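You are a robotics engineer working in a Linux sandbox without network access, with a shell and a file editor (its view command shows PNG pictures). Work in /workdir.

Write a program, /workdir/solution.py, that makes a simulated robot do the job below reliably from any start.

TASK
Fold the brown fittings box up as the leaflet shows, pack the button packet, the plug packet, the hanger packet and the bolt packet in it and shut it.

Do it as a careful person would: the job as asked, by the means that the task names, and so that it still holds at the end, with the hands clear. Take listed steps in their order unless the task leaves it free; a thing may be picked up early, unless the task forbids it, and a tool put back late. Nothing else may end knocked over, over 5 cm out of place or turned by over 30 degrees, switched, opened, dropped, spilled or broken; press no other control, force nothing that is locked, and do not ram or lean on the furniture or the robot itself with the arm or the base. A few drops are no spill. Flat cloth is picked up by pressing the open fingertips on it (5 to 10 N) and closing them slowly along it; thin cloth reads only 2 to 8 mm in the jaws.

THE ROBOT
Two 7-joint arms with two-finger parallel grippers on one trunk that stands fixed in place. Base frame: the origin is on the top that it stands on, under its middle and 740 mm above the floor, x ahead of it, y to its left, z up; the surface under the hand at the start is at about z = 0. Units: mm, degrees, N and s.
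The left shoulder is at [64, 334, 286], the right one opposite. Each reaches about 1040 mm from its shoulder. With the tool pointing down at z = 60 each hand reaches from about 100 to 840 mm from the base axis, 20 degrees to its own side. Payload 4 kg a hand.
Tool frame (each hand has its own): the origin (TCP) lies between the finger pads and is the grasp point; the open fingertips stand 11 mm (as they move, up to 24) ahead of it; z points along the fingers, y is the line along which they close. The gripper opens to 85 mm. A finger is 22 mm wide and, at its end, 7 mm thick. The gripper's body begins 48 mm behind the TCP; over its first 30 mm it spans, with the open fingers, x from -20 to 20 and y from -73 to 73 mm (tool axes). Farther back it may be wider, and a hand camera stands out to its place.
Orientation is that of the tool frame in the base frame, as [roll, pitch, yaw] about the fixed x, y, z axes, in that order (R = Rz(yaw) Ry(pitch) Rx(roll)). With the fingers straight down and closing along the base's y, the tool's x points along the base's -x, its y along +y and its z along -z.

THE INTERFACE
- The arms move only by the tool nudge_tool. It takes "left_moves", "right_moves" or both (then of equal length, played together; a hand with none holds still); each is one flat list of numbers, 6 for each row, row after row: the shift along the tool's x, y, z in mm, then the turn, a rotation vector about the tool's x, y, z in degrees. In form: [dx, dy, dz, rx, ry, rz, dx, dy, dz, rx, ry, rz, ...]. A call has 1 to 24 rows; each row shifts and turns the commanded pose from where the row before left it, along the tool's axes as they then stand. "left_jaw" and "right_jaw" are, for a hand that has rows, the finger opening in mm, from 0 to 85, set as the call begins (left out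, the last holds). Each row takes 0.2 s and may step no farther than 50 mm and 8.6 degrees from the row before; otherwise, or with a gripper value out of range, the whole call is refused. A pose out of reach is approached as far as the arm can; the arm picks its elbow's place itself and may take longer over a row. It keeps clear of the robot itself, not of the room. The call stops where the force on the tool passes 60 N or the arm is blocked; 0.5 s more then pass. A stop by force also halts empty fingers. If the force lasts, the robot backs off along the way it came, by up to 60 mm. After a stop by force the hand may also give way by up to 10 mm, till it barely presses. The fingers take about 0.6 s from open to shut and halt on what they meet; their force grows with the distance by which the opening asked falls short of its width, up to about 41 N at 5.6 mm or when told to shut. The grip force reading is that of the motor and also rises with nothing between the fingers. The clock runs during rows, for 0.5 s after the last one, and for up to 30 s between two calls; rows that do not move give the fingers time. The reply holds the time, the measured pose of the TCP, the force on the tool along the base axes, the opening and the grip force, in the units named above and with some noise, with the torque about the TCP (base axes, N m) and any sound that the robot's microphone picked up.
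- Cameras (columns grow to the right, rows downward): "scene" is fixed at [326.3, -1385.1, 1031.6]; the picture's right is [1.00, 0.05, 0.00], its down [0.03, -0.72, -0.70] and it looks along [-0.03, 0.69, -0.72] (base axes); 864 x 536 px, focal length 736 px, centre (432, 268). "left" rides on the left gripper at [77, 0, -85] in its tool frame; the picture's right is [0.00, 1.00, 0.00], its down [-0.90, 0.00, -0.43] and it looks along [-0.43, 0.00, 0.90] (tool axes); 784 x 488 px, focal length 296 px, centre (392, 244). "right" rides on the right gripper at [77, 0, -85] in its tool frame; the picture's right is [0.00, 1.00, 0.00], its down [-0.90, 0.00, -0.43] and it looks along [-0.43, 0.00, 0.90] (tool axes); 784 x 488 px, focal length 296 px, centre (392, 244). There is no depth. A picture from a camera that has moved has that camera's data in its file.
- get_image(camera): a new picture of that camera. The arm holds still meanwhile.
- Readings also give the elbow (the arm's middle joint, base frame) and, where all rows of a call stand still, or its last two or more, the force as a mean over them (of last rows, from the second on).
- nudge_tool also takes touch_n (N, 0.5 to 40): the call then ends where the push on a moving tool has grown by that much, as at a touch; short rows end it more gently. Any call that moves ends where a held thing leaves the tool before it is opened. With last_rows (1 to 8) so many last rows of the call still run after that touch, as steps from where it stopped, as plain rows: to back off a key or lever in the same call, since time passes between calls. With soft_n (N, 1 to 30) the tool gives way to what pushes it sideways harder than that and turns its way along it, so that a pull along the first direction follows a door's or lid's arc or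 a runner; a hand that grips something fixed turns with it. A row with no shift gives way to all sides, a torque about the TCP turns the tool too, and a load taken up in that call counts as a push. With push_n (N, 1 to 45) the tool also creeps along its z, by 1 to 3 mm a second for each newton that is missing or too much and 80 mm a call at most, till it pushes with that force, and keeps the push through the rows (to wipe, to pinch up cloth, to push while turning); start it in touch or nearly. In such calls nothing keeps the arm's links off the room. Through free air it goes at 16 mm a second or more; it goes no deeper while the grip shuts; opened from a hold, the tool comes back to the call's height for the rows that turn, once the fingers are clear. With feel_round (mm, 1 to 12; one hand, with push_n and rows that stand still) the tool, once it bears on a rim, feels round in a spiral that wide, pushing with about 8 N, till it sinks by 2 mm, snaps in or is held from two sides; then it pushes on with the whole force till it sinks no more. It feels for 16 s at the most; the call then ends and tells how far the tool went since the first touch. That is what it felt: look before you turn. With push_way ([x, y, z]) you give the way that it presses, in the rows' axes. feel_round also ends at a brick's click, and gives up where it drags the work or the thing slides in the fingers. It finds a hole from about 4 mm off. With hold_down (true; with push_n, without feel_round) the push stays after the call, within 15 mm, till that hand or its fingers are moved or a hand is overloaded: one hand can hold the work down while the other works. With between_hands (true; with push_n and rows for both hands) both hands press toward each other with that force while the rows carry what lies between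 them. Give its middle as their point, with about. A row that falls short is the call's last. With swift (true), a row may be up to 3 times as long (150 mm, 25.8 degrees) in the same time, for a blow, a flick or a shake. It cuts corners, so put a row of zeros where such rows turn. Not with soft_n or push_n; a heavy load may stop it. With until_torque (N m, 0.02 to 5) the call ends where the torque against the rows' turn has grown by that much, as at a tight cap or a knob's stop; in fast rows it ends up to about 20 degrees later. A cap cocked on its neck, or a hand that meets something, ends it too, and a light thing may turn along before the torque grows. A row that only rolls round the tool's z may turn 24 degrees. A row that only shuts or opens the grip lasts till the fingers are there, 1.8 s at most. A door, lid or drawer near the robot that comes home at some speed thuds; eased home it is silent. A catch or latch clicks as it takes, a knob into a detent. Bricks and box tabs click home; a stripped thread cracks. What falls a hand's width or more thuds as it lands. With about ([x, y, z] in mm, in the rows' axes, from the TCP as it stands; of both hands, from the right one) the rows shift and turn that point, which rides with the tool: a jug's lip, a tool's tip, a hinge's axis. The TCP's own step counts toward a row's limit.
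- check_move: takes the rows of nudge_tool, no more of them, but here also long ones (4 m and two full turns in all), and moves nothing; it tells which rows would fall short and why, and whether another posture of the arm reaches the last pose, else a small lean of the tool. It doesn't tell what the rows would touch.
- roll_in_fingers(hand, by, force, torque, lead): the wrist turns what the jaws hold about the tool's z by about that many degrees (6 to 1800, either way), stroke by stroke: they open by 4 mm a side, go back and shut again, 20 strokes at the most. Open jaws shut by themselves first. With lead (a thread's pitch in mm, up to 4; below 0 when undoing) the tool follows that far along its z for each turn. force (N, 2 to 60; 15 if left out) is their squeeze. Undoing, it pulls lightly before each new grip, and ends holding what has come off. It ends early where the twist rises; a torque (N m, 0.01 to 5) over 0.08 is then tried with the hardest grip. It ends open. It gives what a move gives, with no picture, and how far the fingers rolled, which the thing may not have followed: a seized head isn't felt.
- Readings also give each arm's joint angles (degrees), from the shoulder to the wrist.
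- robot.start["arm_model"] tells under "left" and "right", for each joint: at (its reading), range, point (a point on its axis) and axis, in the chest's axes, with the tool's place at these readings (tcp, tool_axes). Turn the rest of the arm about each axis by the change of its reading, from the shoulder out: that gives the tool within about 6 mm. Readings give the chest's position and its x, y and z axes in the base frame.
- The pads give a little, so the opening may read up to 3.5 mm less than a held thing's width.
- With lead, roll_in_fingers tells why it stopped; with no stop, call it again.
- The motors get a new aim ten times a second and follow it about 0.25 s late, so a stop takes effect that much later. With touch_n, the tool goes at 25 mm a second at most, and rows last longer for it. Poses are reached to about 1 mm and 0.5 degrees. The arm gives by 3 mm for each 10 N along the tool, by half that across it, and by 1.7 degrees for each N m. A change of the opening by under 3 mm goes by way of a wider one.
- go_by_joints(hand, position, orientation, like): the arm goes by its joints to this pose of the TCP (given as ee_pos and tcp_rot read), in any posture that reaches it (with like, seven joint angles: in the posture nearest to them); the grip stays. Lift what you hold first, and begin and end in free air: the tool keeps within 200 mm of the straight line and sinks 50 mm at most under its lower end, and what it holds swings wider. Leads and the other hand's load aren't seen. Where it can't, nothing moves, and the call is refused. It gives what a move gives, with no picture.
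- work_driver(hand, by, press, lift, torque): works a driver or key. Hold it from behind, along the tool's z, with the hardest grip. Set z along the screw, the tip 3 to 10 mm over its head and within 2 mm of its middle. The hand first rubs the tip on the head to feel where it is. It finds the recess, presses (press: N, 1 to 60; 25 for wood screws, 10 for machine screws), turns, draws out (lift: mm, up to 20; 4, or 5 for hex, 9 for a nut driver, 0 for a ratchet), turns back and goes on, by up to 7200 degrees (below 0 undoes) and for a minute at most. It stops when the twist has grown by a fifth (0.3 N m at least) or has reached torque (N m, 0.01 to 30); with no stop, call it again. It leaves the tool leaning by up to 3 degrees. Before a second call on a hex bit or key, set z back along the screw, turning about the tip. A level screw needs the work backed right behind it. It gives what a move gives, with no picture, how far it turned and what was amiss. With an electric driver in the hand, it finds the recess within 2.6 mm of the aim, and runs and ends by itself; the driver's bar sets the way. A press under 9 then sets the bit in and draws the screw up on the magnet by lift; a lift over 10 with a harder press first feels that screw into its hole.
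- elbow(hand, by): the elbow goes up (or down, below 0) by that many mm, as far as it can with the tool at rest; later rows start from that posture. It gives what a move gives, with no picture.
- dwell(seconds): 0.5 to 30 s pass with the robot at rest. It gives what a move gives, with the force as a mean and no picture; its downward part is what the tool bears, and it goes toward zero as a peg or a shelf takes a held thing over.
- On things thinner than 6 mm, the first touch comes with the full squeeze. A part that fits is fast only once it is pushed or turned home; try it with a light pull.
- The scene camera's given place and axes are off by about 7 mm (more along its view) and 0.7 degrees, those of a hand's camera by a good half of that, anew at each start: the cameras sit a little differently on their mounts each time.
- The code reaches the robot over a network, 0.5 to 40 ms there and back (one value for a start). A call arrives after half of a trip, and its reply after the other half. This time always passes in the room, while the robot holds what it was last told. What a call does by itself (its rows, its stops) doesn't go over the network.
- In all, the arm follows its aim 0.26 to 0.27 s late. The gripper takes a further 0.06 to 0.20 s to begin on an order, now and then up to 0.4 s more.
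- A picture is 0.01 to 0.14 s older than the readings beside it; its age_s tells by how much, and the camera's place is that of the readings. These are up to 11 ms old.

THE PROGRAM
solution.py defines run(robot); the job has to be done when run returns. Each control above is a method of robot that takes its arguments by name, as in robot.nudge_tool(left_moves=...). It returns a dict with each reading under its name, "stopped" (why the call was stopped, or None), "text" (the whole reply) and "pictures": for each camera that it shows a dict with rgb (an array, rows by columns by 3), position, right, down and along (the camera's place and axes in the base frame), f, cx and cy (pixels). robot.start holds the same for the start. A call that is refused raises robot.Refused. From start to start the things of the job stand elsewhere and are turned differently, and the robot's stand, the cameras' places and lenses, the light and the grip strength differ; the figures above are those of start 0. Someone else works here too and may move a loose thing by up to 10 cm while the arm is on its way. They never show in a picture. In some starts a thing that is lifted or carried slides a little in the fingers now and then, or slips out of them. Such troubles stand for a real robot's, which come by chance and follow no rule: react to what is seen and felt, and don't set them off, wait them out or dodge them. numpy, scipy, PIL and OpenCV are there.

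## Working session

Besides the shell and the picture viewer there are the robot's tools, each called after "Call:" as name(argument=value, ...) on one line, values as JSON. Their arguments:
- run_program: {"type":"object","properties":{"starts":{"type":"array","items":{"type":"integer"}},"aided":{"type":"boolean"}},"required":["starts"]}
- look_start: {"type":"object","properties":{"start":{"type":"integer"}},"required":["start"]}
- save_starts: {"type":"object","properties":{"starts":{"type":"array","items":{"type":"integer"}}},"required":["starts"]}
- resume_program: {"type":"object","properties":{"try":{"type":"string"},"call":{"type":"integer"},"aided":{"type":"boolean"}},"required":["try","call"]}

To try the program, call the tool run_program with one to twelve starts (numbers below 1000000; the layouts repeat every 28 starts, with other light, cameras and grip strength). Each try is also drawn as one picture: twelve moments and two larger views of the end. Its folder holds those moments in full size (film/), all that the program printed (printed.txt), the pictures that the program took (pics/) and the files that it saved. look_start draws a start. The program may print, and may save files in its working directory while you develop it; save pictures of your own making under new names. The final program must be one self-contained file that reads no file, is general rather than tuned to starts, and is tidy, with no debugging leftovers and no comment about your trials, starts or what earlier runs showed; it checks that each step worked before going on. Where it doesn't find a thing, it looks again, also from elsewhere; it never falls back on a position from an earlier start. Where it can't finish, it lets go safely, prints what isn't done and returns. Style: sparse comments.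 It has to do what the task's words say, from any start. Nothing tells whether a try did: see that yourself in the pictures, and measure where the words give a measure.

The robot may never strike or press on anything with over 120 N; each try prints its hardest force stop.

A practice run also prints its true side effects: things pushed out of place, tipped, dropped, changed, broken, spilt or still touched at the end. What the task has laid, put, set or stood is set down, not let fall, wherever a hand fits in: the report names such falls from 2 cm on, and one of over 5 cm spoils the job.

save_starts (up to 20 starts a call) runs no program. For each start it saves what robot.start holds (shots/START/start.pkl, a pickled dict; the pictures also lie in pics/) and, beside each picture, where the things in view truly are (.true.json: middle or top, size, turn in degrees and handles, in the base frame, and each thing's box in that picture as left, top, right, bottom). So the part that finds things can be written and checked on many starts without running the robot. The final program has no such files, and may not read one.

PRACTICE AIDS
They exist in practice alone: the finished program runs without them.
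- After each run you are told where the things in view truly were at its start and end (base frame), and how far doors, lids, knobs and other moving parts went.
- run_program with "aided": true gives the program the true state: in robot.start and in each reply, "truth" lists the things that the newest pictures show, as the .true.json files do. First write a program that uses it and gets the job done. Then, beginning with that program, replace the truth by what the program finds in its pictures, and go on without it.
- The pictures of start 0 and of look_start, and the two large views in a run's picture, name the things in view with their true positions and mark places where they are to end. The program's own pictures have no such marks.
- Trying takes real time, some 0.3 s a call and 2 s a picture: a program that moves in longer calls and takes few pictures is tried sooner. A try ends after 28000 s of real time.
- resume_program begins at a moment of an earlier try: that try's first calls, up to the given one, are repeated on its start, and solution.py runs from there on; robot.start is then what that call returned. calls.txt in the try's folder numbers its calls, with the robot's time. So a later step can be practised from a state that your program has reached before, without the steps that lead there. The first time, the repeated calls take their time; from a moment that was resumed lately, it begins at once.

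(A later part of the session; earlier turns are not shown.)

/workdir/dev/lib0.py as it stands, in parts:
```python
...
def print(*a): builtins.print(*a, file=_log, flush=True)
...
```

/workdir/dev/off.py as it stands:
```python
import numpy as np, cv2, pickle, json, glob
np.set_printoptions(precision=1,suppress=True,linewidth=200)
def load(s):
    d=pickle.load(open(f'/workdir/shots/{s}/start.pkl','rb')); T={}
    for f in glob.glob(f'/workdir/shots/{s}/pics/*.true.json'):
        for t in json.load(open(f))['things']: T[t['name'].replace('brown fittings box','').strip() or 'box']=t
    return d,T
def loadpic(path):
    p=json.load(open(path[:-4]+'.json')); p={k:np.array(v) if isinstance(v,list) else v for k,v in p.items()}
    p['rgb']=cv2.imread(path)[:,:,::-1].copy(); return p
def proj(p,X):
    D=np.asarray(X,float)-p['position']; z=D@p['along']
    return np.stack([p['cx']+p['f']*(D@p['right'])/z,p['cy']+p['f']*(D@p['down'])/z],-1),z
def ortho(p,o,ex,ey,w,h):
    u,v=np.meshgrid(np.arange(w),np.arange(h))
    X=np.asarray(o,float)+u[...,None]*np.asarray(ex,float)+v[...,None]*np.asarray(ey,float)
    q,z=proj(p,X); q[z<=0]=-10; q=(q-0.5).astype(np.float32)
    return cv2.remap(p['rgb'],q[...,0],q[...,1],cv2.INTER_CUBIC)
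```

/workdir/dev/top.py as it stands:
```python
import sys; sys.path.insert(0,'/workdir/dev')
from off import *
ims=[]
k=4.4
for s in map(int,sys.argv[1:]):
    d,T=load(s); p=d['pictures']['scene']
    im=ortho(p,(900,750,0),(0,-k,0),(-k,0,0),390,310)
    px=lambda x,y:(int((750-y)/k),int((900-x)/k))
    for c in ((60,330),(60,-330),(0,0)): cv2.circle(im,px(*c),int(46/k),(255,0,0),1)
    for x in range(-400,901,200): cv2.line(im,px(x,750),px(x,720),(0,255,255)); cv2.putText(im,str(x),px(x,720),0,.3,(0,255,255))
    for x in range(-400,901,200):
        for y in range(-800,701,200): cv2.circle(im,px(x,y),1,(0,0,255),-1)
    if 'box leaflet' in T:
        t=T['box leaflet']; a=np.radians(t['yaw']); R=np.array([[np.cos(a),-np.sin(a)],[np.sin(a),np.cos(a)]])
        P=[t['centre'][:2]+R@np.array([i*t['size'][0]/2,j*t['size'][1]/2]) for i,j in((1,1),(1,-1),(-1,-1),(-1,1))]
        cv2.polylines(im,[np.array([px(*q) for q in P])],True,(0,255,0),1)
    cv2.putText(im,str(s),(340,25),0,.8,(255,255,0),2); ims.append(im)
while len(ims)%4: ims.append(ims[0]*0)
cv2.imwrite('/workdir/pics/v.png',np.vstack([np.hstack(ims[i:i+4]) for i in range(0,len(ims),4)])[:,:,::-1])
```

Call:
run_program(starts=[0,1,2,3,9,10,12,16,20,22,23,27], aided=true)

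```text
start 0: the program ran to its end; ended at 9 s after 14 calls; force stops 0; side effects: none; picture: runs/051_start0/film.png
truly, at the start (base frame, mm): brown fittings box middle [217.0, -437.0, 2.0], turned 53.0 degrees; button packet middle [585.0, -492.0, 10.0], turned 41.0 degrees; brown fittings box inside top [215.0, -436.0, 3.0], turned 53.0 degrees; plug packet middle [488.0, -420.0, 9.0], turned 123.0 degrees; hanger packet middle [540.0, -742.0, 9.0], turned 122.0 degrees; bolt packet middle [510.0, -569.0, 9.0], turned 84.0 degrees; box leaflet middle [493.0, -165.0, 133.0], turned -45.0 degrees; brown fittings box inner wall middle [351.0, -537.0, 2.0], turned to -0.0 degrees (shut 90.0, open 0.0); brown fittings box wall top middle [327.0, -519.0, 2.0], turned to -0.0 degrees (shut 90.0, open 0.0); brown fittings box front wall middle [303.0, -501.0, 2.0], turned to -0.0 degrees (shut 90.0, open 0.0); brown fittings box right front ear middle [370.0, -410.0, 2.0], turned to -0.0 degrees (shut 90.0, open 0.0); brown fittings box left front ear middle [235.0, -592.0, 2.0], turned to -0.0 degrees (shut 90.0, open 0.0); brown fittings box right side middle [284.0, -346.0, 2.0], turned to -0.0 degrees (shut 90.0, open 0.0); brown fittings box right back ear middle [198.0, -282.0, 2.0], turned to 0.0 degrees (shut 90.0, open 0.0); brown fittings box left side middle [149.0, -527.0, 2.0], turned to -0.0 degrees (shut 90.0, open 0.0)
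truly, at the end (base frame, mm): brown fittings box middle [217.0, -437.0, 2.0], turned 53.0 degrees; button packet middle [585.0, -492.0, 10.0], turned 41.0 degrees; brown fittings box inside top [215.0, -436.0, 3.0], turned 53.0 degrees; plug packet middle [488.0, -420.0, 9.0], turned 123.0 degrees; hanger packet middle [540.0, -742.0, 9.0], turned 122.0 degrees; bolt packet middle [510.0, -569.0, 9.0], turned 84.0 degrees; box leaflet middle [493.0, -165.0, 133.0], turned -45.0 degrees; brown fittings box wall top middle [327.0, -519.0, 2.0], turned to -0.0 degrees (shut 90.0, open 0.0); brown fittings box inner wall middle [351.0, -537.0, 2.0], turned to -0.0 degrees (shut 90.0, open 0.0); brown fittings box front wall middle [303.0, -501.0, 2.0], turned to -0.0 degrees (shut 90.0, open 0.0); brown fittings box left front ear middle [235.0, -592.0, 2.0], turned to -0.0 degrees (shut 90.0, open 0.0)
truly, parts that move: brown fittings box inner wall turns from 90 (shut) to 0 (open) degrees: -0 at the start, -0 to -0 on the way, -0 at the end; brown fittings box wall top turns from 90 (shut) to 0 (open) degrees: -0 at the start, -0 to -0 on the way, -0 at the end; brown fittings box front wall turns from 90 (shut) to 0 (open) degrees: -0 at the start, -0 to -0 on the way, -0 at the end; brown fittings box right front ear turns from 90 (shut) to 0 (open) degrees: -0 at the start, -0 to -0 on the way, -0 at the end; brown fittings box left front ear turns from 90 (shut) to 0 (open) degrees: -0 at the start, -0 to -0 on the way, -0 at the end; brown fittings box right side turns from 90 (shut) to 0 (open) degrees: -0 at the start, -0 to -0 on the way, -0 at the end; brown fittings box right back ear turns from 90 (shut) to 0 (open) degrees: 0 at the start, 0 to 0 on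 the way, 0 at the end; brown fittings box left side turns from 90 (shut) to 0 (open) degrees: -0 at the start, -0 to -0 on the way, -0 at the end

start 1: the program ran to its end; ended at 8 s after 14 calls; force stops 0; side effects: none; picture: runs/051_start1/film.png
truly, at the start (base frame, mm): brown fittings box middle [261.0, -428.0, 2.0], turned 51.0 degrees; button packet middle [563.0, -404.0, 10.0], turned 124.0 degrees; brown fittings box inside top [260.0, -427.0, 3.0], turned 51.0 degrees; plug packet middle [559.0, -575.0, 9.0], turned -81.0 degrees; hanger packet middle [557.0, -719.0, 9.0], turned -14.0 degrees; bolt packet middle [378.0, -666.0, 9.0], turned 11.0 degrees; box leaflet middle [355.0, -84.0, 133.0], turned -41.0 degrees; brown fittings box inner wall middle [391.0, -534.0, 2.0], turned to -0.0 degrees (shut 90.0, open 0.0); brown fittings box wall top middle [368.0, -516.0, 2.0], turned to -0.0 degrees (shut 90.0, open 0.0); brown fittings box front wall middle [345.0, -497.0, 2.0], turned to -0.0 degrees (shut 90.0, open 0.0); brown fittings box left front ear middle [273.0, -584.0, 2.0], turned to -0.0 degrees (shut 90.0, open 0.0); brown fittings box right front ear middle [416.0, -409.0, 2.0], turned to -0.0 degrees (shut 90.0, open 0.0); brown fittings box right back ear middle [249.0, -273.0, 2.0], turned to 0.0 degrees (shut 90.0, open 0.0); brown fittings box right lid wing middle [160.0, -213.0, 2.0], turned to 0.0 degrees (shut 90.0, open 0.0); brown fittings box right side middle [333.0, -341.0, 2.0], turned to -0.0 degrees (shut 90.0, open 0.0); brown fittings box left side middle [189.0, -516.0, 2.0], turned to -0.0 degrees (shut 90.0, open 0.0)
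truly, at the end (base frame, mm): brown fittings box middle [261.0, -428.0, 2.0], turned 51.0 degrees; button packet middle [563.0, -404.0, 10.0], turned 124.0 degrees; brown fittings box inside top [260.0, -427.0, 3.0], turned 51.0 degrees; plug packet middle [559.0, -575.0, 9.0], turned -81.0 degrees; hanger packet middle [557.0, -719.0, 9.0], turned -14.0 degrees; bolt packet middle [378.0, -666.0, 9.0], turned 11.0 degrees; box leaflet middle [355.0, -84.0, 133.0], turned -41.0 degrees; brown fittings box left front ear middle [273.0, -584.0, 2.0], turned to -0.0 degrees (shut 90.0, open 0.0)
truly, parts that move: brown fittings box inner wall turns from 90 (shut) to 0 (open) degrees: -0 at the start, -0 to -0 on the way, -0 at the end; brown fittings box wall top turns from 90 (shut) to 0 (open) degrees: -0 at the start, -0 to -0 on the way, -0 at the end; brown fittings box front wall turns from 90 (shut) to 0 (open) degrees: -0 at the start, -0 to -0 on the way, -0 at the end; brown fittings box left front ear turns from 90 (shut) to 0 (open) degrees: -0 at the start, -0 to -0 on the way, -0 at the end; brown fittings box right front ear turns from 90 (shut) to 0 (open) degrees: -0 at the start, -0 to -0 on the way, -0 at the end; brown fittings box right back ear turns from 90 (shut) to 0 (open) degrees: 0 at the start, 0 to 0 on the way, 0 at the end; brown fittings box right lid wing turns from 90 (shut) to 0 (open) degrees: 0 at the start, 0 to 0 on the way, 0 at the end; brown fittings box right side turns from 90 (shut) to 0 (open) degrees: -0 at the start, -0 to -0 on the way, -0 at the end

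start 2: the program ran to its end; ended at 8 s after 14 calls; force stops 0; side effects: none; picture: runs/051_start2/film.png
truly, at the start (base frame, mm): brown fittings box middle [236.0, -152.0, 2.0], turned 152.0 degrees; button packet middle [270.0, 302.0, 10.0], turned -57.0 degrees; brown fittings box inside top [235.0, -154.0, 3.0], turned 152.0 degrees; plug packet middle [281.0, 190.0, 9.0], turned 1.0 degrees; hanger packet middle [172.0, 316.0, 9.0], turned -15.0 degrees; bolt packet middle [109.0, 144.0, 9.0], turned 80.0 degrees; brown fittings box left front ear middle [387.0, -111.0, 2.0], turned to -0.0 degrees (shut 90.0, open 0.0); brown fittings box inner wall middle [316.0, -5.0, 2.0], turned to -0.0 degrees (shut 90.0, open 0.0); brown fittings box wall top middle [302.0, -31.0, 2.0], turned to -0.0 degrees (shut 90.0, open 0.0); brown fittings box front wall middle [288.0, -57.0, 2.0], turned to -0.0 degrees (shut 90.0, open 0.0); brown fittings box left side middle [336.0, -206.0, 2.0], turned to -0.0 degrees (shut 90.0, open 0.0); brown fittings box right front ear middle [188.0, -4.0, 2.0], turned to -0.0 degrees (shut 90.0, open 0.0); brown fittings box right side middle [137.0, -98.0, 2.0], turned to -0.0 degrees (shut 90.0, open 0.0); brown fittings box left back ear middle [284.0, -301.0, 2.0], turned to 0.0 degrees (shut 90.0, open 0.0); brown fittings box back wall middle [185.0, -247.0, 2.0], turned to -0.0 degrees (shut 90.0, open 0.0); brown fittings box right back ear middle [86.0, -193.0, 2.0], turned to 0.0 degrees (shut 90.0, open 0.0)
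truly, at the end (base frame, mm): brown fittings box middle [236.0, -152.0, 2.0], turned 152.0 degrees; button packet middle [270.0, 302.0, 10.0], turned -57.0 degrees; brown fittings box inside top [235.0, -154.0, 3.0], turned 152.0 degrees; plug packet middle [281.0, 190.0, 9.0], turned 1.0 degrees; hanger packet middle [172.0, 316.0, 9.0], turned -15.0 degrees; bolt packet middle [109.0, 144.0, 9.0], turned 80.0 degrees; brown fittings box wall top middle [302.0, -31.0, 2.0], turned to -0.0 degrees (shut 90.0, open 0.0); brown fittings box front wall middle [288.0, -57.0, 2.0], turned to -0.0 degrees (shut 90.0, open 0.0); brown fittings box inner wall middle [316.0, -5.0, 2.0], turned to -0.0 degrees (shut 90.0, open 0.0); brown fittings box left front ear middle [387.0, -111.0, 2.0], turned to -0.0 degrees (shut 90.0, open 0.0)
truly, parts that move: brown fittings box left front ear turns from 90 (shut) to 0 (open) degrees: -0 at the start, -0 to -0 on the way, -0 at the end; brown fittings box inner wall turns from 90 (shut) to 0 (open) degrees: -0 at the start, -0 to -0 on the way, -0 at the end; brown fittings box wall top turns from 90 (shut) to 0 (open) degrees: -0 at the start, -0 to -0 on the way, -0 at the end; brown fittings box front wall turns from 90 (shut) to 0 (open) degrees: -0 at the start, -0 to -0 on the way, -0 at the end; brown fittings box left side turns from 90 (shut) to 0 (open) degrees: -0 at the start, -0 to -0 on the way, -0 at the end; brown fittings box right front ear turns from 90 (shut) to 0 (open) degrees: -0 at the start, -0 to -0 on the way, -0 at the end; brown fittings box right side turns from 90 (shut) to 0 (open) degrees: -0 at the start, -0 to -0 on the way, -0 at the end; brown fittings box left back ear turns from 90 (shut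) to 0 (open) degrees: 0 at the start, 0 to 0 on the way, 0 at the end

start 3: the program ran to its end; ended at 9 s after 14 calls; force stops 0; side effects: none; picture: runs/051_start3/film.png
truly, at the start (base frame, mm): brown fittings box middle [154.0, -134.0, 2.0], turned -175.0 degrees; button packet middle [244.0, 314.0, 10.0], turned -127.0 degrees; brown fittings box inside top [154.0, -136.0, 3.0], turned -175.0 degrees; plug packet middle [23.0, 110.0, 9.0], turned 16.0 degrees; hanger packet middle [185.0, 173.0, 9.0], turned -147.0 degrees; bolt packet middle [80.0, 187.0, 9.0], turned -4.0 degrees; brown fittings box left front ear middle [258.0, -17.0, 2.0], turned to -0.0 degrees (shut 90.0, open 0.0); brown fittings box left side middle [267.0, -125.0, 2.0], turned to -0.0 degrees (shut 90.0, open 0.0); brown fittings box wall top middle [143.0, 4.0, 2.0], turned to -0.0 degrees (shut 90.0, open 0.0); brown fittings box front wall middle [145.0, -26.0, 2.0], turned to -0.0 degrees (shut 90.0, open 0.0); brown fittings box inner wall middle [140.0, 33.0, 2.0], turned to -0.0 degrees (shut 90.0, open 0.0); brown fittings box left back ear middle [276.0, -232.0, 2.0], turned to 0.0 degrees (shut 90.0, open 0.0); brown fittings box back wall middle [163.0, -242.0, 2.0], turned to -0.0 degrees (shut 90.0, open 0.0)
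truly, at the end (base frame, mm): brown fittings box middle [154.0, -134.0, 2.0], turned -175.0 degrees; button packet middle [244.0, 314.0, 10.0], turned -127.0 degrees; brown fittings box inside top [154.0, -136.0, 3.0], turned -175.0 degrees; plug packet middle [23.0, 110.0, 9.0], turned 16.0 degrees; hanger packet middle [185.0, 173.0, 9.0], turned -147.0 degrees; bolt packet middle [80.0, 187.0, 9.0], turned -4.0 degrees; brown fittings box left front ear middle [258.0, -17.0, 2.0], turned to -0.0 degrees (shut 90.0, open 0.0)
truly, parts that move: brown fittings box left front ear turns from 90 (shut) to 0 (open) degrees: -0 at the start, -0 to -0 on the way, -0 at the end; brown fittings box left side turns from 90 (shut) to 0 (open) degrees: -0 at the start, -0 to -0 on the way, -0 at the end; brown fittings box wall top turns from 90 (shut) to 0 (open) degrees: -0 at the start, -0 to -0 on the way, -0 at the end; brown fittings box front wall turns from 90 (shut) to 0 (open) degrees: -0 at the start, -0 to -0 on the way, -0 at the end; brown fittings box inner wall turns from 90 (shut) to 0 (open) degrees: -0 at the start, -0 to -0 on the way, -0 at the end; brown fittings box left back ear turns from 90 (shut) to 0 (open) degrees: 0 at the start, 0 to 0 on the way, 0 at the end; brown fittings box back wall turns from 90 (shut) to 0 (open) degrees: -0 at the start, -0 to -0 on the way, -0 at the end

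start 9: the program ran to its end; ended at 9 s after 14 calls; force stops 0; side effects: none; picture: runs/051_start9/film.png
truly, at the start (base frame, mm): brown fittings box middle [48.0, 144.0, 2.0], turned -3.0 degrees; button packet middle [114.0, -142.0, 10.0], turned 100.0 degrees; brown fittings box inside top [48.0, 146.0, 3.0], turned -3.0 degrees; plug packet middle [234.0, -38.0, 9.0], turned -117.0 degrees; hanger packet middle [204.0, -164.0, 9.0], turned -81.0 degrees; bolt packet middle [21.0, -161.0, 9.0], turned -28.0 degrees; box leaflet middle [401.0, 238.0, 133.0], turned -85.0 degrees; brown fittings box right side middle [161.0, 138.0, 2.0], turned to -0.0 degrees (shut 90.0, open 0.0)
truly, at the end (base frame, mm): brown fittings box middle [48.0, 144.0, 2.0], turned -3.0 degrees; button packet middle [114.0, -142.0, 10.0], turned 100.0 degrees; brown fittings box inside top [48.0, 146.0, 3.0], turned -3.0 degrees; plug packet middle [234.0, -38.0, 9.0], turned -117.0 degrees; hanger packet middle [204.0, -164.0, 9.0], turned -81.0 degrees; bolt packet middle [21.0, -161.0, 9.0], turned -28.0 degrees; box leaflet middle [401.0, 238.0, 133.0], turned -85.0 degrees
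truly, parts that move: brown fittings box right side turns from 90 (shut) to 0 (open) degrees: -0 at the start, -0 to -0 on the way, -0 at the end

start 10: the program ran to its end; ended at 9 s after 14 calls; force stops 0; side effects: none; picture: runs/051_start10/film.png
truly, at the start (base frame, mm): brown fittings box middle [221.0, -134.0, 2.0], turned -158.0 degrees; brown fittings box inside top [221.0, -136.0, 3.0], turned -158.0 degrees; plug packet middle [128.0, 113.0, 9.0], turned -112.0 degrees; hanger packet middle [248.0, 146.0, 9.0], turned 22.0 degrees; bolt packet middle [14.0, 116.0, 9.0], turned -116.0 degrees; brown fittings box left back ear middle [365.0, -193.0, 2.0], turned to 0.0 degrees (shut 90.0, open 0.0); brown fittings box left side middle [326.0, -92.0, 2.0], turned to 0.0 degrees (shut 90.0, open 0.0); brown fittings box left lid wing middle [395.0, -296.0, 2.0], turned to 0.0 degrees (shut 90.0, open 0.0); brown fittings box left front ear middle [286.0, 8.0, 2.0], turned to -0.0 degrees (shut 90.0, open 0.0); brown fittings box back wall middle [260.0, -235.0, 2.0], turned to -0.0 degrees (shut 90.0, open 0.0); brown fittings box lid middle [298.0, -331.0, 2.0], turned to -0.0 degrees (shut 90.0, open 0.0); brown fittings box front wall middle [181.0, -33.0, 2.0], turned to -0.0 degrees (shut 90.0, open 0.0); brown fittings box wall top middle [170.0, -5.0, 2.0], turned to -0.0 degrees (shut 90.0, open 0.0); brown fittings box lid flap middle [334.0, -422.0, 2.0], turned to 0.0 degrees (shut 90.0, open 0.0); brown fittings box inner wall middle [159.0, 22.0, 2.0], turned to -0.0 degrees (shut 90.0, open 0.0); brown fittings box right back ear middle [155.0, -275.0, 2.0], turned to 0.0 degrees (shut 90.0, open 0.0)
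truly, at the end (base frame, mm): brown fittings box middle [221.0, -134.0, 2.0], turned -158.0 degrees; button packet middle [178.0, 293.0, 10.0], turned 111.0 degrees; brown fittings box inside top [221.0, -136.0, 3.0], turned -158.0 degrees; plug packet middle [128.0, 113.0, 9.0], turned -112.0 degrees; hanger packet middle [248.0, 146.0, 9.0], turned 22.0 degrees; bolt packet middle [14.0, 116.0, 9.0], turned -116.0 degrees; brown fittings box left side middle [326.0, -92.0, 2.0], turned to 0.0 degrees (shut 90.0, open 0.0); brown fittings box left back ear middle [365.0, -193.0, 2.0], turned to 0.0 degrees (shut 90.0, open 0.0)
truly, parts that move: brown fittings box left back ear turns from 90 (shut) to 0 (open) degrees: 0 at the start, 0 to 0 on the way, 0 at the end; brown fittings box left side turns from 90 (shut) to 0 (open) degrees: 0 at the start, 0 to 0 on the way, 0 at the end; brown fittings box left lid wing turns from 90 (shut) to 0 (open) degrees: 0 at the start, 0 to 0 on the way, 0 at the end; brown fittings box left front ear turns from 90 (shut) to 0 (open) degrees: -0 at the start, -0 to -0 on the way, -0 at the end; brown fittings box back wall turns from 90 (shut) to 0 (open) degrees: -0 at the start, -0 to -0 on the way, -0 at the end; brown fittings box lid turns from 90 (shut) to 0 (open) degrees: -0 at the start, -0 to -0 on the way, -0 at the end; brown fittings box front wall turns from 90 (shut) to 0 (open) degrees: -0 at the start, -0 to -0 on the way, -0 at the end; brown fittings box wall top turns from 90 (shut) to 0 (open) degrees: -0 at the start, -0 to -0 on the way, -0 at the end

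start 12: the program ran to its end; ended at 9 s after 14 calls; force stops 0; side effects: none; picture: runs/051_start12/film.png
truly, at the start (base frame, mm): brown fittings box middle [239.0, -396.0, 2.0], turned 56.0 degrees; button packet middle [519.0, -648.0, 10.0], turned 167.0 degrees; plug packet middle [516.0, -516.0, 9.0], turned 142.0 degrees; hanger packet middle [645.0, -544.0, 9.0], turned -87.0 degrees; bolt packet middle [380.0, -697.0, 9.0], turned 44.0 degrees; box leaflet middle [471.0, -169.0, 133.0], turned -47.0 degrees; brown fittings box inner wall middle [379.0, -489.0, 2.0], turned to -0.0 degrees (shut 90.0, open 0.0); brown fittings box wall top middle [354.0, -473.0, 2.0], turned to -0.0 degrees (shut 90.0, open 0.0); brown fittings box left front ear middle [266.0, -550.0, 2.0], turned to -0.0 degrees (shut 90.0, open 0.0); brown fittings box right side middle [302.0, -302.0, 2.0], turned to -0.0 degrees (shut 90.0, open 0.0); brown fittings box front wall middle [329.0, -456.0, 2.0], turned to -0.0 degrees (shut 90.0, open 0.0); brown fittings box right front ear middle [391.0, -362.0, 2.0], turned to -0.0 degrees (shut 90.0, open 0.0); brown fittings box right back ear middle [212.0, -243.0, 2.0], turned to 0.0 degrees (shut 90.0, open 0.0); brown fittings box left side middle [176.0, -490.0, 2.0], turned to -0.0 degrees (shut 90.0, open 0.0); brown fittings box right lid wing middle [117.0, -192.0, 2.0], turned to 0.0 degrees (shut 90.0, open 0.0)
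truly, at the end (base frame, mm): brown fittings box middle [239.0, -396.0, 2.0], turned 56.0 degrees; button packet middle [519.0, -648.0, 10.0], turned 167.0 degrees; brown fittings box inside top [238.0, -395.0, 3.0], turned 56.0 degrees; plug packet middle [516.0, -516.0, 9.0], turned 142.0 degrees; hanger packet middle [645.0, -544.0, 9.0], turned -87.0 degrees; bolt packet middle [380.0, -697.0, 9.0], turned 44.0 degrees; box leaflet middle [471.0, -169.0, 133.0], turned -47.0 degrees; brown fittings box left front ear middle [266.0, -550.0, 2.0], turned to -0.0 degrees (shut 90.0, open 0.0)
truly, parts that move: brown fittings box inner wall turns from 90 (shut) to 0 (open) degrees: -0 at the start, -0 to -0 on the way, -0 at the end; brown fittings box wall top turns from 90 (shut) to 0 (open) degrees: -0 at the start, -0 to -0 on the way, -0 at the end; brown fittings box left front ear turns from 90 (shut) to 0 (open) degrees: -0 at the start, -0 to -0 on the way, -0 at the end; brown fittings box right side turns from 90 (shut) to 0 (open) degrees: -0 at the start, -0 to -0 on the way, -0 at the end; brown fittings box front wall turns from 90 (shut) to 0 (open) degrees: -0 at the start, -0 to -0 on the way, -0 at the end; brown fittings box right front ear turns from 90 (shut) to 0 (open) degrees: -0 at the start, -0 to -0 on the way, -0 at the end; brown fittings box right back ear turns from 90 (shut) to 0 (open) degrees: 0 at the start, 0 to 0 on the way, 0 at the end; brown fittings box left side turns from 90 (shut) to 0 (open) degrees: -0 at the start, -0 to -0 on the way, -0 at the end

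start 16: the program ran to its end; ended at 9 s after 14 calls; force stops 0; side effects: none; picture: runs/051_start16/film.png
truly, at the start (base frame, mm): brown fittings box middle [247.0, -395.0, 2.0], turned 58.0 degrees; button packet middle [612.0, -643.0, 10.0], turned 72.0 degrees; brown fittings box inside top [246.0, -394.0, 3.0], turned 58.0 degrees; plug packet middle [532.0, -599.0, 9.0], turned 32.0 degrees; hanger packet middle [567.0, -444.0, 9.0], turned 151.0 degrees; bolt packet middle [383.0, -638.0, 9.0], turned 138.0 degrees; box leaflet middle [439.0, -140.0, 133.0], turned -36.0 degrees; brown fittings box inner wall middle [390.0, -483.0, 2.0], turned to -0.0 degrees (shut 90.0, open 0.0); brown fittings box wall top middle [365.0, -468.0, 2.0], turned to -0.0 degrees (shut 90.0, open 0.0); brown fittings box front wall middle [340.0, -452.0, 2.0], turned to -0.0 degrees (shut 90.0, open 0.0); brown fittings box right front ear middle [398.0, -355.0, 2.0], turned to -0.0 degrees (shut 90.0, open 0.0); brown fittings box left front ear middle [280.0, -548.0, 2.0], turned to -0.0 degrees (shut 90.0, open 0.0); brown fittings box right side middle [307.0, -299.0, 2.0], turned to -0.0 degrees (shut 90.0, open 0.0); brown fittings box left side middle [188.0, -492.0, 2.0], turned to -0.0 degrees (shut 90.0, open 0.0)
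truly, at the end (base frame, mm): brown fittings box middle [247.0, -395.0, 2.0], turned 58.0 degrees; button packet middle [612.0, -643.0, 10.0], turned 72.0 degrees; brown fittings box inside top [246.0, -394.0, 3.0], turned 58.0 degrees; plug packet middle [532.0, -599.0, 9.0], turned 32.0 degrees; hanger packet middle [567.0, -444.0, 9.0], turned 151.0 degrees; bolt packet middle [383.0, -638.0, 9.0], turned 138.0 degrees; box leaflet middle [439.0, -140.0, 133.0], turned -36.0 degrees; brown fittings box left front ear middle [280.0, -548.0, 2.0], turned to -0.0 degrees (shut 90.0, open 0.0); brown fittings box front wall middle [340.0, -452.0, 2.0], turned to -0.0 degrees (shut 90.0, open 0.0); brown fittings box wall top middle [365.0, -468.0, 2.0], turned to -0.0 degrees (shut 90.0, open 0.0); brown fittings box inner wall middle [390.0, -483.0, 2.0], turned to -0.0 degrees (shut 90.0, open 0.0)
truly, parts that move: brown fittings box inner wall turns from 90 (shut) to 0 (open) degrees: -0 at the start, -0 to -0 on the way, -0 at the end; brown fittings box wall top turns from 90 (shut) to 0 (open) degrees: -0 at the start, -0 to -0 on the way, -0 at the end; brown fittings box front wall turns from 90 (shut) to 0 (open) degrees: -0 at the start, -0 to -0 on the way, -0 at the end; brown fittings box right front ear turns from 90 (shut) to 0 (open) degrees: -0 at the start, -0 to -0 on the way, -0 at the end; brown fittings box left front ear turns from 90 (shut) to 0 (open) degrees: -0 at the start, -0 to -0 on the way, -0 at the end; brown fittings box right side turns from 90 (shut) to 0 (open) degrees: -0 at the start, -0 to -0 on the way, -0 at the end; brown fittings box left side turns from 90 (shut) to 0 (open) degrees: -0 at the start, -0 to -0 on the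 way, -0 at the end

start 20: the program ran to its end; ended at 8 s after 14 calls; force stops 0; side effects: none; picture: runs/051_start20/film.png
truly, at the start (base frame, mm): brown fittings box middle [138.0, -178.0, 2.0], turned 31.0 degrees; button packet middle [474.0, -481.0, 10.0], turned -165.0 degrees; brown fittings box inside top [137.0, -177.0, 3.0], turned 31.0 degrees; plug packet middle [270.0, -378.0, 9.0], turned 96.0 degrees; hanger packet middle [323.0, -519.0, 9.0], turned -90.0 degrees; bolt packet middle [375.0, -425.0, 9.0], turned 96.0 degrees; box leaflet middle [354.0, -17.0, 133.0], turned -56.0 degrees; brown fittings box inner wall middle [225.0, -321.0, 2.0], turned to -0.0 degrees (shut 90.0, open 0.0); brown fittings box wall top middle [210.0, -296.0, 2.0], turned to -0.0 degrees (shut 90.0, open 0.0); brown fittings box front wall middle [194.0, -271.0, 2.0], turned to -0.0 degrees (shut 90.0, open 0.0); brown fittings box right front ear middle [291.0, -212.0, 2.0], turned to -0.0 degrees (shut 90.0, open 0.0)
truly, at the end (base frame, mm): brown fittings box middle [138.0, -178.0, 2.0], turned 31.0 degrees; button packet middle [474.0, -481.0, 10.0], turned -165.0 degrees; brown fittings box inside top [137.0, -177.0, 3.0], turned 31.0 degrees; plug packet middle [270.0, -378.0, 9.0], turned 96.0 degrees; hanger packet middle [323.0, -519.0, 9.0], turned -90.0 degrees; bolt packet middle [375.0, -425.0, 9.0], turned 96.0 degrees; box leaflet middle [354.0, -17.0, 133.0], turned -56.0 degrees
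truly, parts that move: brown fittings box inner wall turns from 90 (shut) to 0 (open) degrees: -0 at the start, -0 to -0 on the way, -0 at the end; brown fittings box wall top turns from 90 (shut) to 0 (open) degrees: -0 at the start, -0 to -0 on the way, -0 at the end; brown fittings box front wall turns from 90 (shut) to 0 (open) degrees: -0 at the start, -0 to -0 on the way, -0 at the end; brown fittings box right front ear turns from 90 (shut) to 0 (open) degrees: -0 at the start, -0 to -0 on the way, -0 at the end

start 22: the program ran to its end; ended at 9 s after 14 calls; force stops 0; side effects: none; picture: runs/051_start22/film.png
truly, at the start (base frame, mm): brown fittings box middle [59.0, -159.0, 2.0], turned -177.0 degrees; button packet middle [209.0, 189.0, 10.0], turned -116.0 degrees; brown fittings box inside top [59.0, -161.0, 3.0], turned -177.0 degrees; plug packet middle [129.0, 163.0, 9.0], turned -84.0 degrees; hanger packet middle [9.0, 156.0, 9.0], turned -57.0 degrees; bolt packet middle [226.0, 73.0, 9.0], turned 127.0 degrees; brown fittings box left front ear middle [168.0, -47.0, 2.0], turned to -0.0 degrees (shut 90.0, open 0.0); brown fittings box left side middle [172.0, -155.0, 2.0], turned to -0.0 degrees (shut 90.0, open 0.0); brown fittings box left back ear middle [177.0, -262.0, 2.0], turned to 0.0 degrees (shut 90.0, open 0.0); brown fittings box wall top middle [53.0, -21.0, 2.0], turned to -0.0 degrees (shut 90.0, open 0.0); brown fittings box front wall middle [55.0, -51.0, 2.0], turned to -0.0 degrees (shut 90.0, open 0.0); brown fittings box inner wall middle [52.0, 8.0, 2.0], turned to -0.0 degrees (shut 90.0, open 0.0)
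truly, at the end (base frame, mm): brown fittings box middle [59.0, -159.0, 2.0], turned -177.0 degrees; button packet middle [209.0, 189.0, 10.0], turned -116.0 degrees; brown fittings box inside top [59.0, -161.0, 3.0], turned -177.0 degrees; plug packet middle [129.0, 163.0, 9.0], turned -84.0 degrees; hanger packet middle [9.0, 156.0, 9.0], turned -57.0 degrees; bolt packet middle [226.0, 73.0, 9.0], turned 127.0 degrees
truly, parts that move: brown fittings box left front ear turns from 90 (shut) to 0 (open) degrees: -0 at the start, -0 to -0 on the way, -0 at the end; brown fittings box left side turns from 90 (shut) to 0 (open) degrees: -0 at the start, -0 to -0 on the way, -0 at the end; brown fittings box left back ear turns from 90 (shut) to 0 (open) degrees: 0 at the start, 0 to 0 on the way, 0 at the end; brown fittings box wall top turns from 90 (shut) to 0 (open) degrees: -0 at the start, -0 to -0 on the way, -0 at the end; brown fittings box front wall turns from 90 (shut) to 0 (open) degrees: -0 at the start, -0 to -0 on the way, -0 at the end; brown fittings box inner wall turns from 90 (shut) to 0 (open) degrees: -0 at the start, -0 to -0 on the way, -0 at the end

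start 23: the program ran to its end; ended at 9 s after 14 calls; force stops 0; side effects: none; picture: runs/051_start23/film.png
truly, at the start (base frame, mm): brown fittings box middle [88.0, 160.0, 2.0], turned -9.0 degrees; button packet middle [249.0, -212.0, 10.0], turned 18.0 degrees; brown fittings box inside top [89.0, 162.0, 3.0], turned -9.0 degrees; plug packet middle [186.0, -61.0, 9.0], turned 123.0 degrees; hanger packet middle [85.0, -139.0, 9.0], turned 99.0 degrees; bolt packet middle [0.0, -161.0, 9.0], turned 123.0 degrees; box leaflet middle [452.0, 125.0, 133.0], turned -92.0 degrees; brown fittings box right side middle [200.0, 142.0, 2.0], turned to -0.0 degrees (shut 90.0, open 0.0); brown fittings box right back ear middle [217.0, 248.0, 2.0], turned to 0.0 degrees (shut 90.0, open 0.0); brown fittings box right front ear middle [182.0, 36.0, 2.0], turned to -0.0 degrees (shut 90.0, open 0.0)
truly, at the end (base frame, mm): brown fittings box middle [88.0, 160.0, 2.0], turned -9.0 degrees; button packet middle [249.0, -212.0, 10.0], turned 18.0 degrees; brown fittings box inside top [89.0, 162.0, 3.0], turned -9.0 degrees; plug packet middle [186.0, -61.0, 9.0], turned 123.0 degrees; hanger packet middle [85.0, -139.0, 9.0], turned 99.0 degrees; bolt packet middle [0.0, -161.0, 9.0], turned 123.0 degrees; box leaflet middle [452.0, 125.0, 133.0], turned -92.0 degrees
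truly, parts that move: brown fittings box right side turns from 90 (shut) to 0 (open) degrees: -0 at the start, -0 to -0 on the way, -0 at the end; brown fittings box right back ear turns from 90 (shut) to 0 (open) degrees: 0 at the start, 0 to 0 on the way, 0 at the end; brown fittings box right front ear turns from 90 (shut) to 0 (open) degrees: -0 at the start, -0 to -0 on the way, -0 at the end

start 27: the program ran to its end; ended at 8 s after 14 calls; force stops 0; side effects: none; picture: runs/051_start27/film.png
truly, at the start (base frame, mm): brown fittings box middle [234.0, 205.0, 2.0], turned -170.0 degrees; button packet middle [348.0, 463.0, 10.0], turned 152.0 degrees; brown fittings box inside top [235.0, 203.0, 3.0], turned -170.0 degrees; plug packet middle [191.0, 644.0, 9.0], turned -29.0 degrees; hanger packet middle [385.0, 687.0, 9.0], turned -126.0 degrees; bolt packet middle [236.0, 515.0, 9.0], turned -16.0 degrees; brown fittings box left lid wing middle [372.0, 11.0, 2.0], turned to 0.0 degrees (shut 90.0, open 0.0); brown fittings box left back ear middle [364.0, 118.0, 2.0], turned to 0.0 degrees (shut 90.0, open 0.0); brown fittings box lid middle [270.0, -3.0, 2.0], turned to 0.0 degrees (shut 90.0, open 0.0); brown fittings box back wall middle [253.0, 98.0, 2.0], turned to -0.0 degrees (shut 90.0, open 0.0); brown fittings box left side middle [346.0, 224.0, 2.0], turned to -0.0 degrees (shut 90.0, open 0.0); brown fittings box lid flap middle [287.0, -100.0, 2.0], turned to 0.0 degrees (shut 90.0, open 0.0); brown fittings box right lid wing middle [170.0, -24.0, 2.0], turned to 0.0 degrees (shut 90.0, open 0.0); brown fittings box right back ear middle [141.0, 80.0, 2.0], turned to 0.0 degrees (shut 90.0, open 0.0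); brown fittings box left front ear middle [328.0, 330.0, 2.0], turned to -0.0 degrees (shut 90.0, open 0.0); brown fittings box right side middle [123.0, 186.0, 2.0], turned to -0.0 degrees (shut 90.0, open 0.0)
truly, at the end (base frame, mm): brown fittings box middle [234.0, 205.0, 2.0], turned -170.0 degrees; button packet middle [348.0, 463.0, 10.0], turned 152.0 degrees; brown fittings box inside top [235.0, 203.0, 3.0], turned -170.0 degrees; plug packet middle [191.0, 644.0, 9.0], turned -29.0 degrees; hanger packet middle [385.0, 687.0, 9.0], turned -126.0 degrees; bolt packet middle [236.0, 515.0, 9.0], turned -16.0 degrees; brown fittings box lid middle [270.0, -3.0, 2.0], turned to 0.0 degrees (shut 90.0, open 0.0); brown fittings box back wall middle [253.0, 98.0, 2.0], turned to -0.0 degrees (shut 90.0, open 0.0); brown fittings box left lid wing middle [372.0, 11.0, 2.0], turned to 0.0 degrees (shut 90.0, open 0.0); brown fittings box left back ear middle [364.0, 118.0, 2.0], turned to 0.0 degrees (shut 90.0, open 0.0)
truly, parts that move: brown fittings box left lid wing turns from 90 (shut) to 0 (open) degrees: 0 at the start, 0 to 0 on the way, 0 at the end; brown fittings box left back ear turns from 90 (shut) to 0 (open) degrees: 0 at the start, 0 to 0 on the way, 0 at the end; brown fittings box lid turns from 90 (shut) to 0 (open) degrees: 0 at the start, 0 to 0 on the way, 0 at the end; brown fittings box back wall turns from 90 (shut) to 0 (open) degrees: -0 at the start, -0 to -0 on the way, -0 at the end; brown fittings box left side turns from 90 (shut) to 0 (open) degrees: -0 at the start, -0 to -0 on the way, -0 at the end; brown fittings box lid flap turns from 90 (shut) to 0 (open) degrees: 0 at the start, 0 to 0 on the way, 0 at the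 end; brown fittings box right lid wing turns from 90 (shut) to 0 (open) degrees: 0 at the start, 0 to 0 on the way, 0 at the end; brown fittings box right back ear turns from 90 (shut) to 0 (open) degrees: 0 at the start, 0 to 0 on the way, 0 at the end
```

```bash
cd /workdir; ./last 220; ls runs | tail -12; ls runs/$(ls runs | tail -1)/pics
```

```text
051_start20
left [311.7 -11.7 436. ] [180.0, 0.1, -180.0] [44.1, 16.5, -14.3, 63.8, 4.1, 100.1, 122.9]
right [ 311.5 -500.   442.5] [180.0, 0.0, -180.0] [2.4, -2.4, 35.0, 83.6, 1.4, 98.3, -147.2]
left [310.5 -11.4 438.8] [179.9, -0.1, -89.8] [83.1, 18.1, 46.3, 64.9, -13.4, 102.0, 48.6]
right [ 311.4 -501.   440.3] [-179.8, 0.0, -89.8] [55.5, -14.3, 70.7, 84.8, 13.6, 99.6, -72.8]
left [310.9 -12.7 440. ] [179.9, 0.2, 0.4] [93.5, 23.5, 69.0, 64.7, -22.9, 105.3, -32.9]
right [ 310.  -500.5  440.9] [-179.9, -0.3, 0.2] [81.7, -37.4, 58.1, 84.6, 34.1, 112.9, -14.6]
left [310.1 -12.7 439.7] [179.9, 0.2, 90.3] [98.5, 35.1, 96.7, 65.3, -38.8, 113.6, -108.5]
right [ 310.4 -500.1  439.7] [179.9, -0.1, 90.0] [87.4, -42.3, 54.0, 84.7, 37.9, 117.4, 68.0]
051_start0
051_start1
051_start10
051_start12
051_start16
051_start2
051_start20
051_start22
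051_start23
051_start27
051_start3
051_start9
000_left.json
000_left.png
000_right.json
000_right.png
000_scene.json
000_scene.png
002_scene.json
002_scene.png
003_left.json
003_left.png
004_right.json
004_right.png
006_left.json
006_left.png
007_right.json
007_right.png
009_left.json
009_left.png
010_right.json
010_right.png
013_left.json
013_left.png
014_right.json
014_right.png
015_scene.json
015_scene.png
```

```bash
cd /workdir
cat > dev/mont.py <<'EOF'
import sys,glob,cv2,numpy as np
k=float(sys.argv[1]); n=int(sys.argv[2]); fs=[f for a in sys.argv[3:] for f in sorted(glob.glob('/workdir/runs/'+a))]
ims=[cv2.resize(cv2.imread(f),(int(784*k),int(488*k)),interpolation=cv2.INTER_AREA) for f in fs]
for f,im in zip(fs,ims): cv2.putText(im,f.split('/')[3][4:]+' '+f.split('/')[-1][:-4],(3,12),0,.4,(0,255,255))
while len(ims)%n: ims.append(ims[0]*0)
cv2.imwrite('/workdir/pics/v.png',np.vstack([np.hstack(ims[i:i+n]) for i in range(0,len(ims),n)]))
EOF
python3 dev/mont.py .5 4 '051_start20/pics/0[01][3-9]_left.png' '051_start20/pics/00[3-9]_right.png' '051_start20/pics/01?_right.png' '051_start22/pics/0[01][3-9]_left.png' '051_start22/pics/00[3-9]_right.png' '051_start22/pics/01?_right.png' '051_start9/pics/0[01][3-9]_left.png' '051_start2[02]/pics/015_scene.png' '051_start9/pics/015_scene.png' '051_start16/pics/015_scene.png'
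```

```text
(no output)
```

View /workdir/pics/v.png

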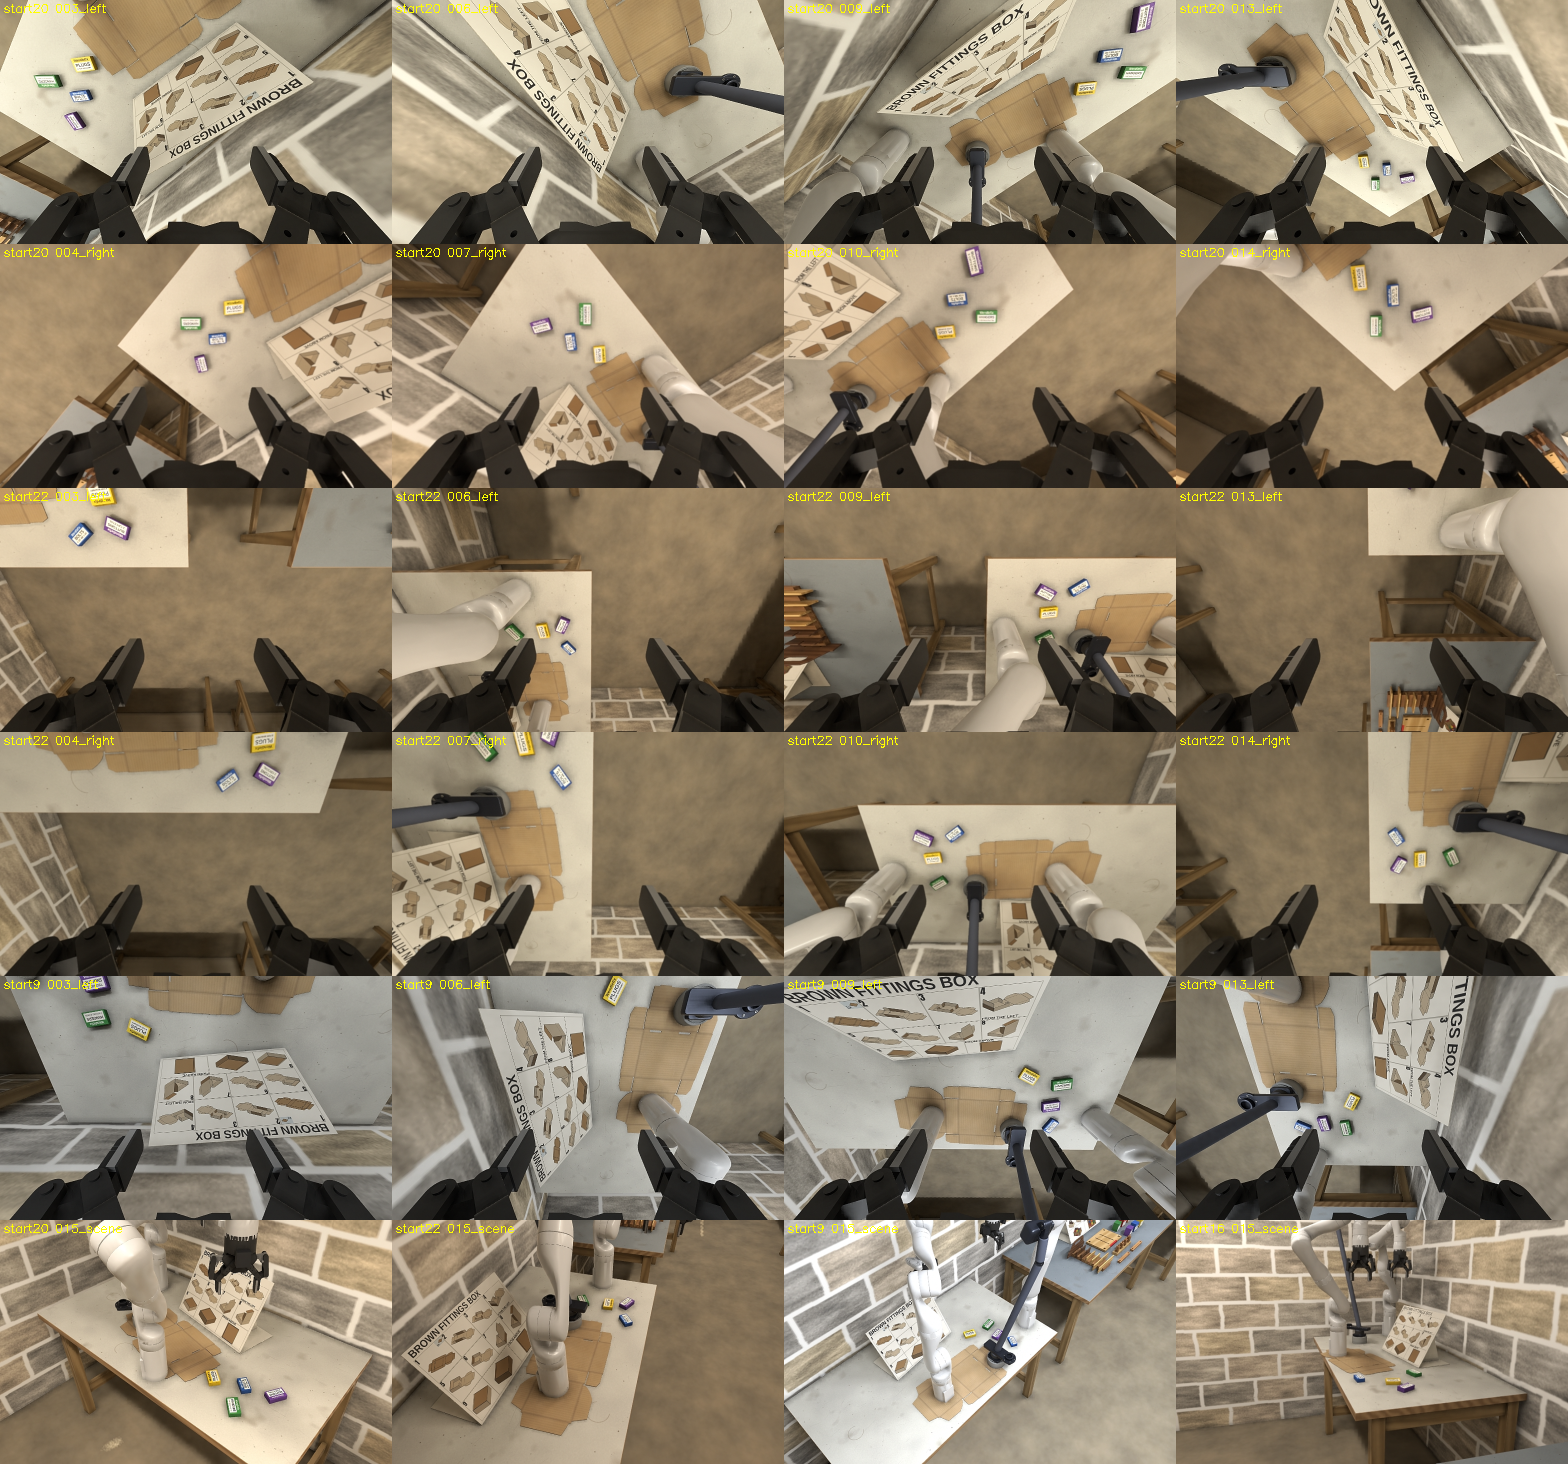

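```bash
cd /workdir && cat > dev/x.py <<'EOF'
import sys; sys.path.insert(0,'dev')
from off import *
from scipy.optimize import minimize
def warp(p,t,y0,lean,k=2,W=460,H=340):
    a=np.radians(t['yaw']); ex=np.array([np.cos(a),np.sin(a),0]); ey=np.array([-np.sin(a),np.cos(a),0]); up=ey*np.sin(np.radians(lean))+np.array([0,0,np.cos(np.radians(lean))])
    o=np.array([*t['centre'][:2],0])+ey*y0-ex*W/2+up*(H-20)
    return ortho(p,o,ex*k,-up*k,int(W/k),int(H/k))
ims=[]
for s,fs in((9,['003_left','006_left','013_left','009_left']),(23,['003_left','006_left','013_left','009_left']),(20,['003_left','006_left','013_left','009_left'])):
    d,T=load(s); t=T['box leaflet']; P=[loadpic(f'runs/051_start{s}/pics/{f}.png') for f in fs]
    def cost(x):
        G=[]
        for p in P:
            g=warp(p,t,*x)[20:-15,15:-15].mean(2); m=cv2.erode((g>45).astype(np.uint8),np.ones((3,3)))>0; g=cv2.GaussianBlur(g,(0,0),1.5)-cv2.GaussianBlur(g,(0,0),5); G.append(np.clip(g,-15,15)*m)
        return -sum((G[i]*G[j]).mean() for i in range(4) for j in range(i))
    b=min(((cost((y,l)),y,l) for y in range(-110,-70,4) for l in range(16,40,2))); r=minimize(cost,b[1:],method='Nelder-Mead'); print(s,r.x,r.fun)
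    ims.append(warp(P[0],t,*r.x,k=1))
cv2.imwrite('pics/v.png',np.hstack(ims)[:,:,::-1])
EOF
python3 dev/x.py
```

```text
9 [-123.2   30.5] -471.3417323762576
23 [-106.3   30.1] -373.7687237842512
20 [-103.3   31.1] -211.4997789477988
```

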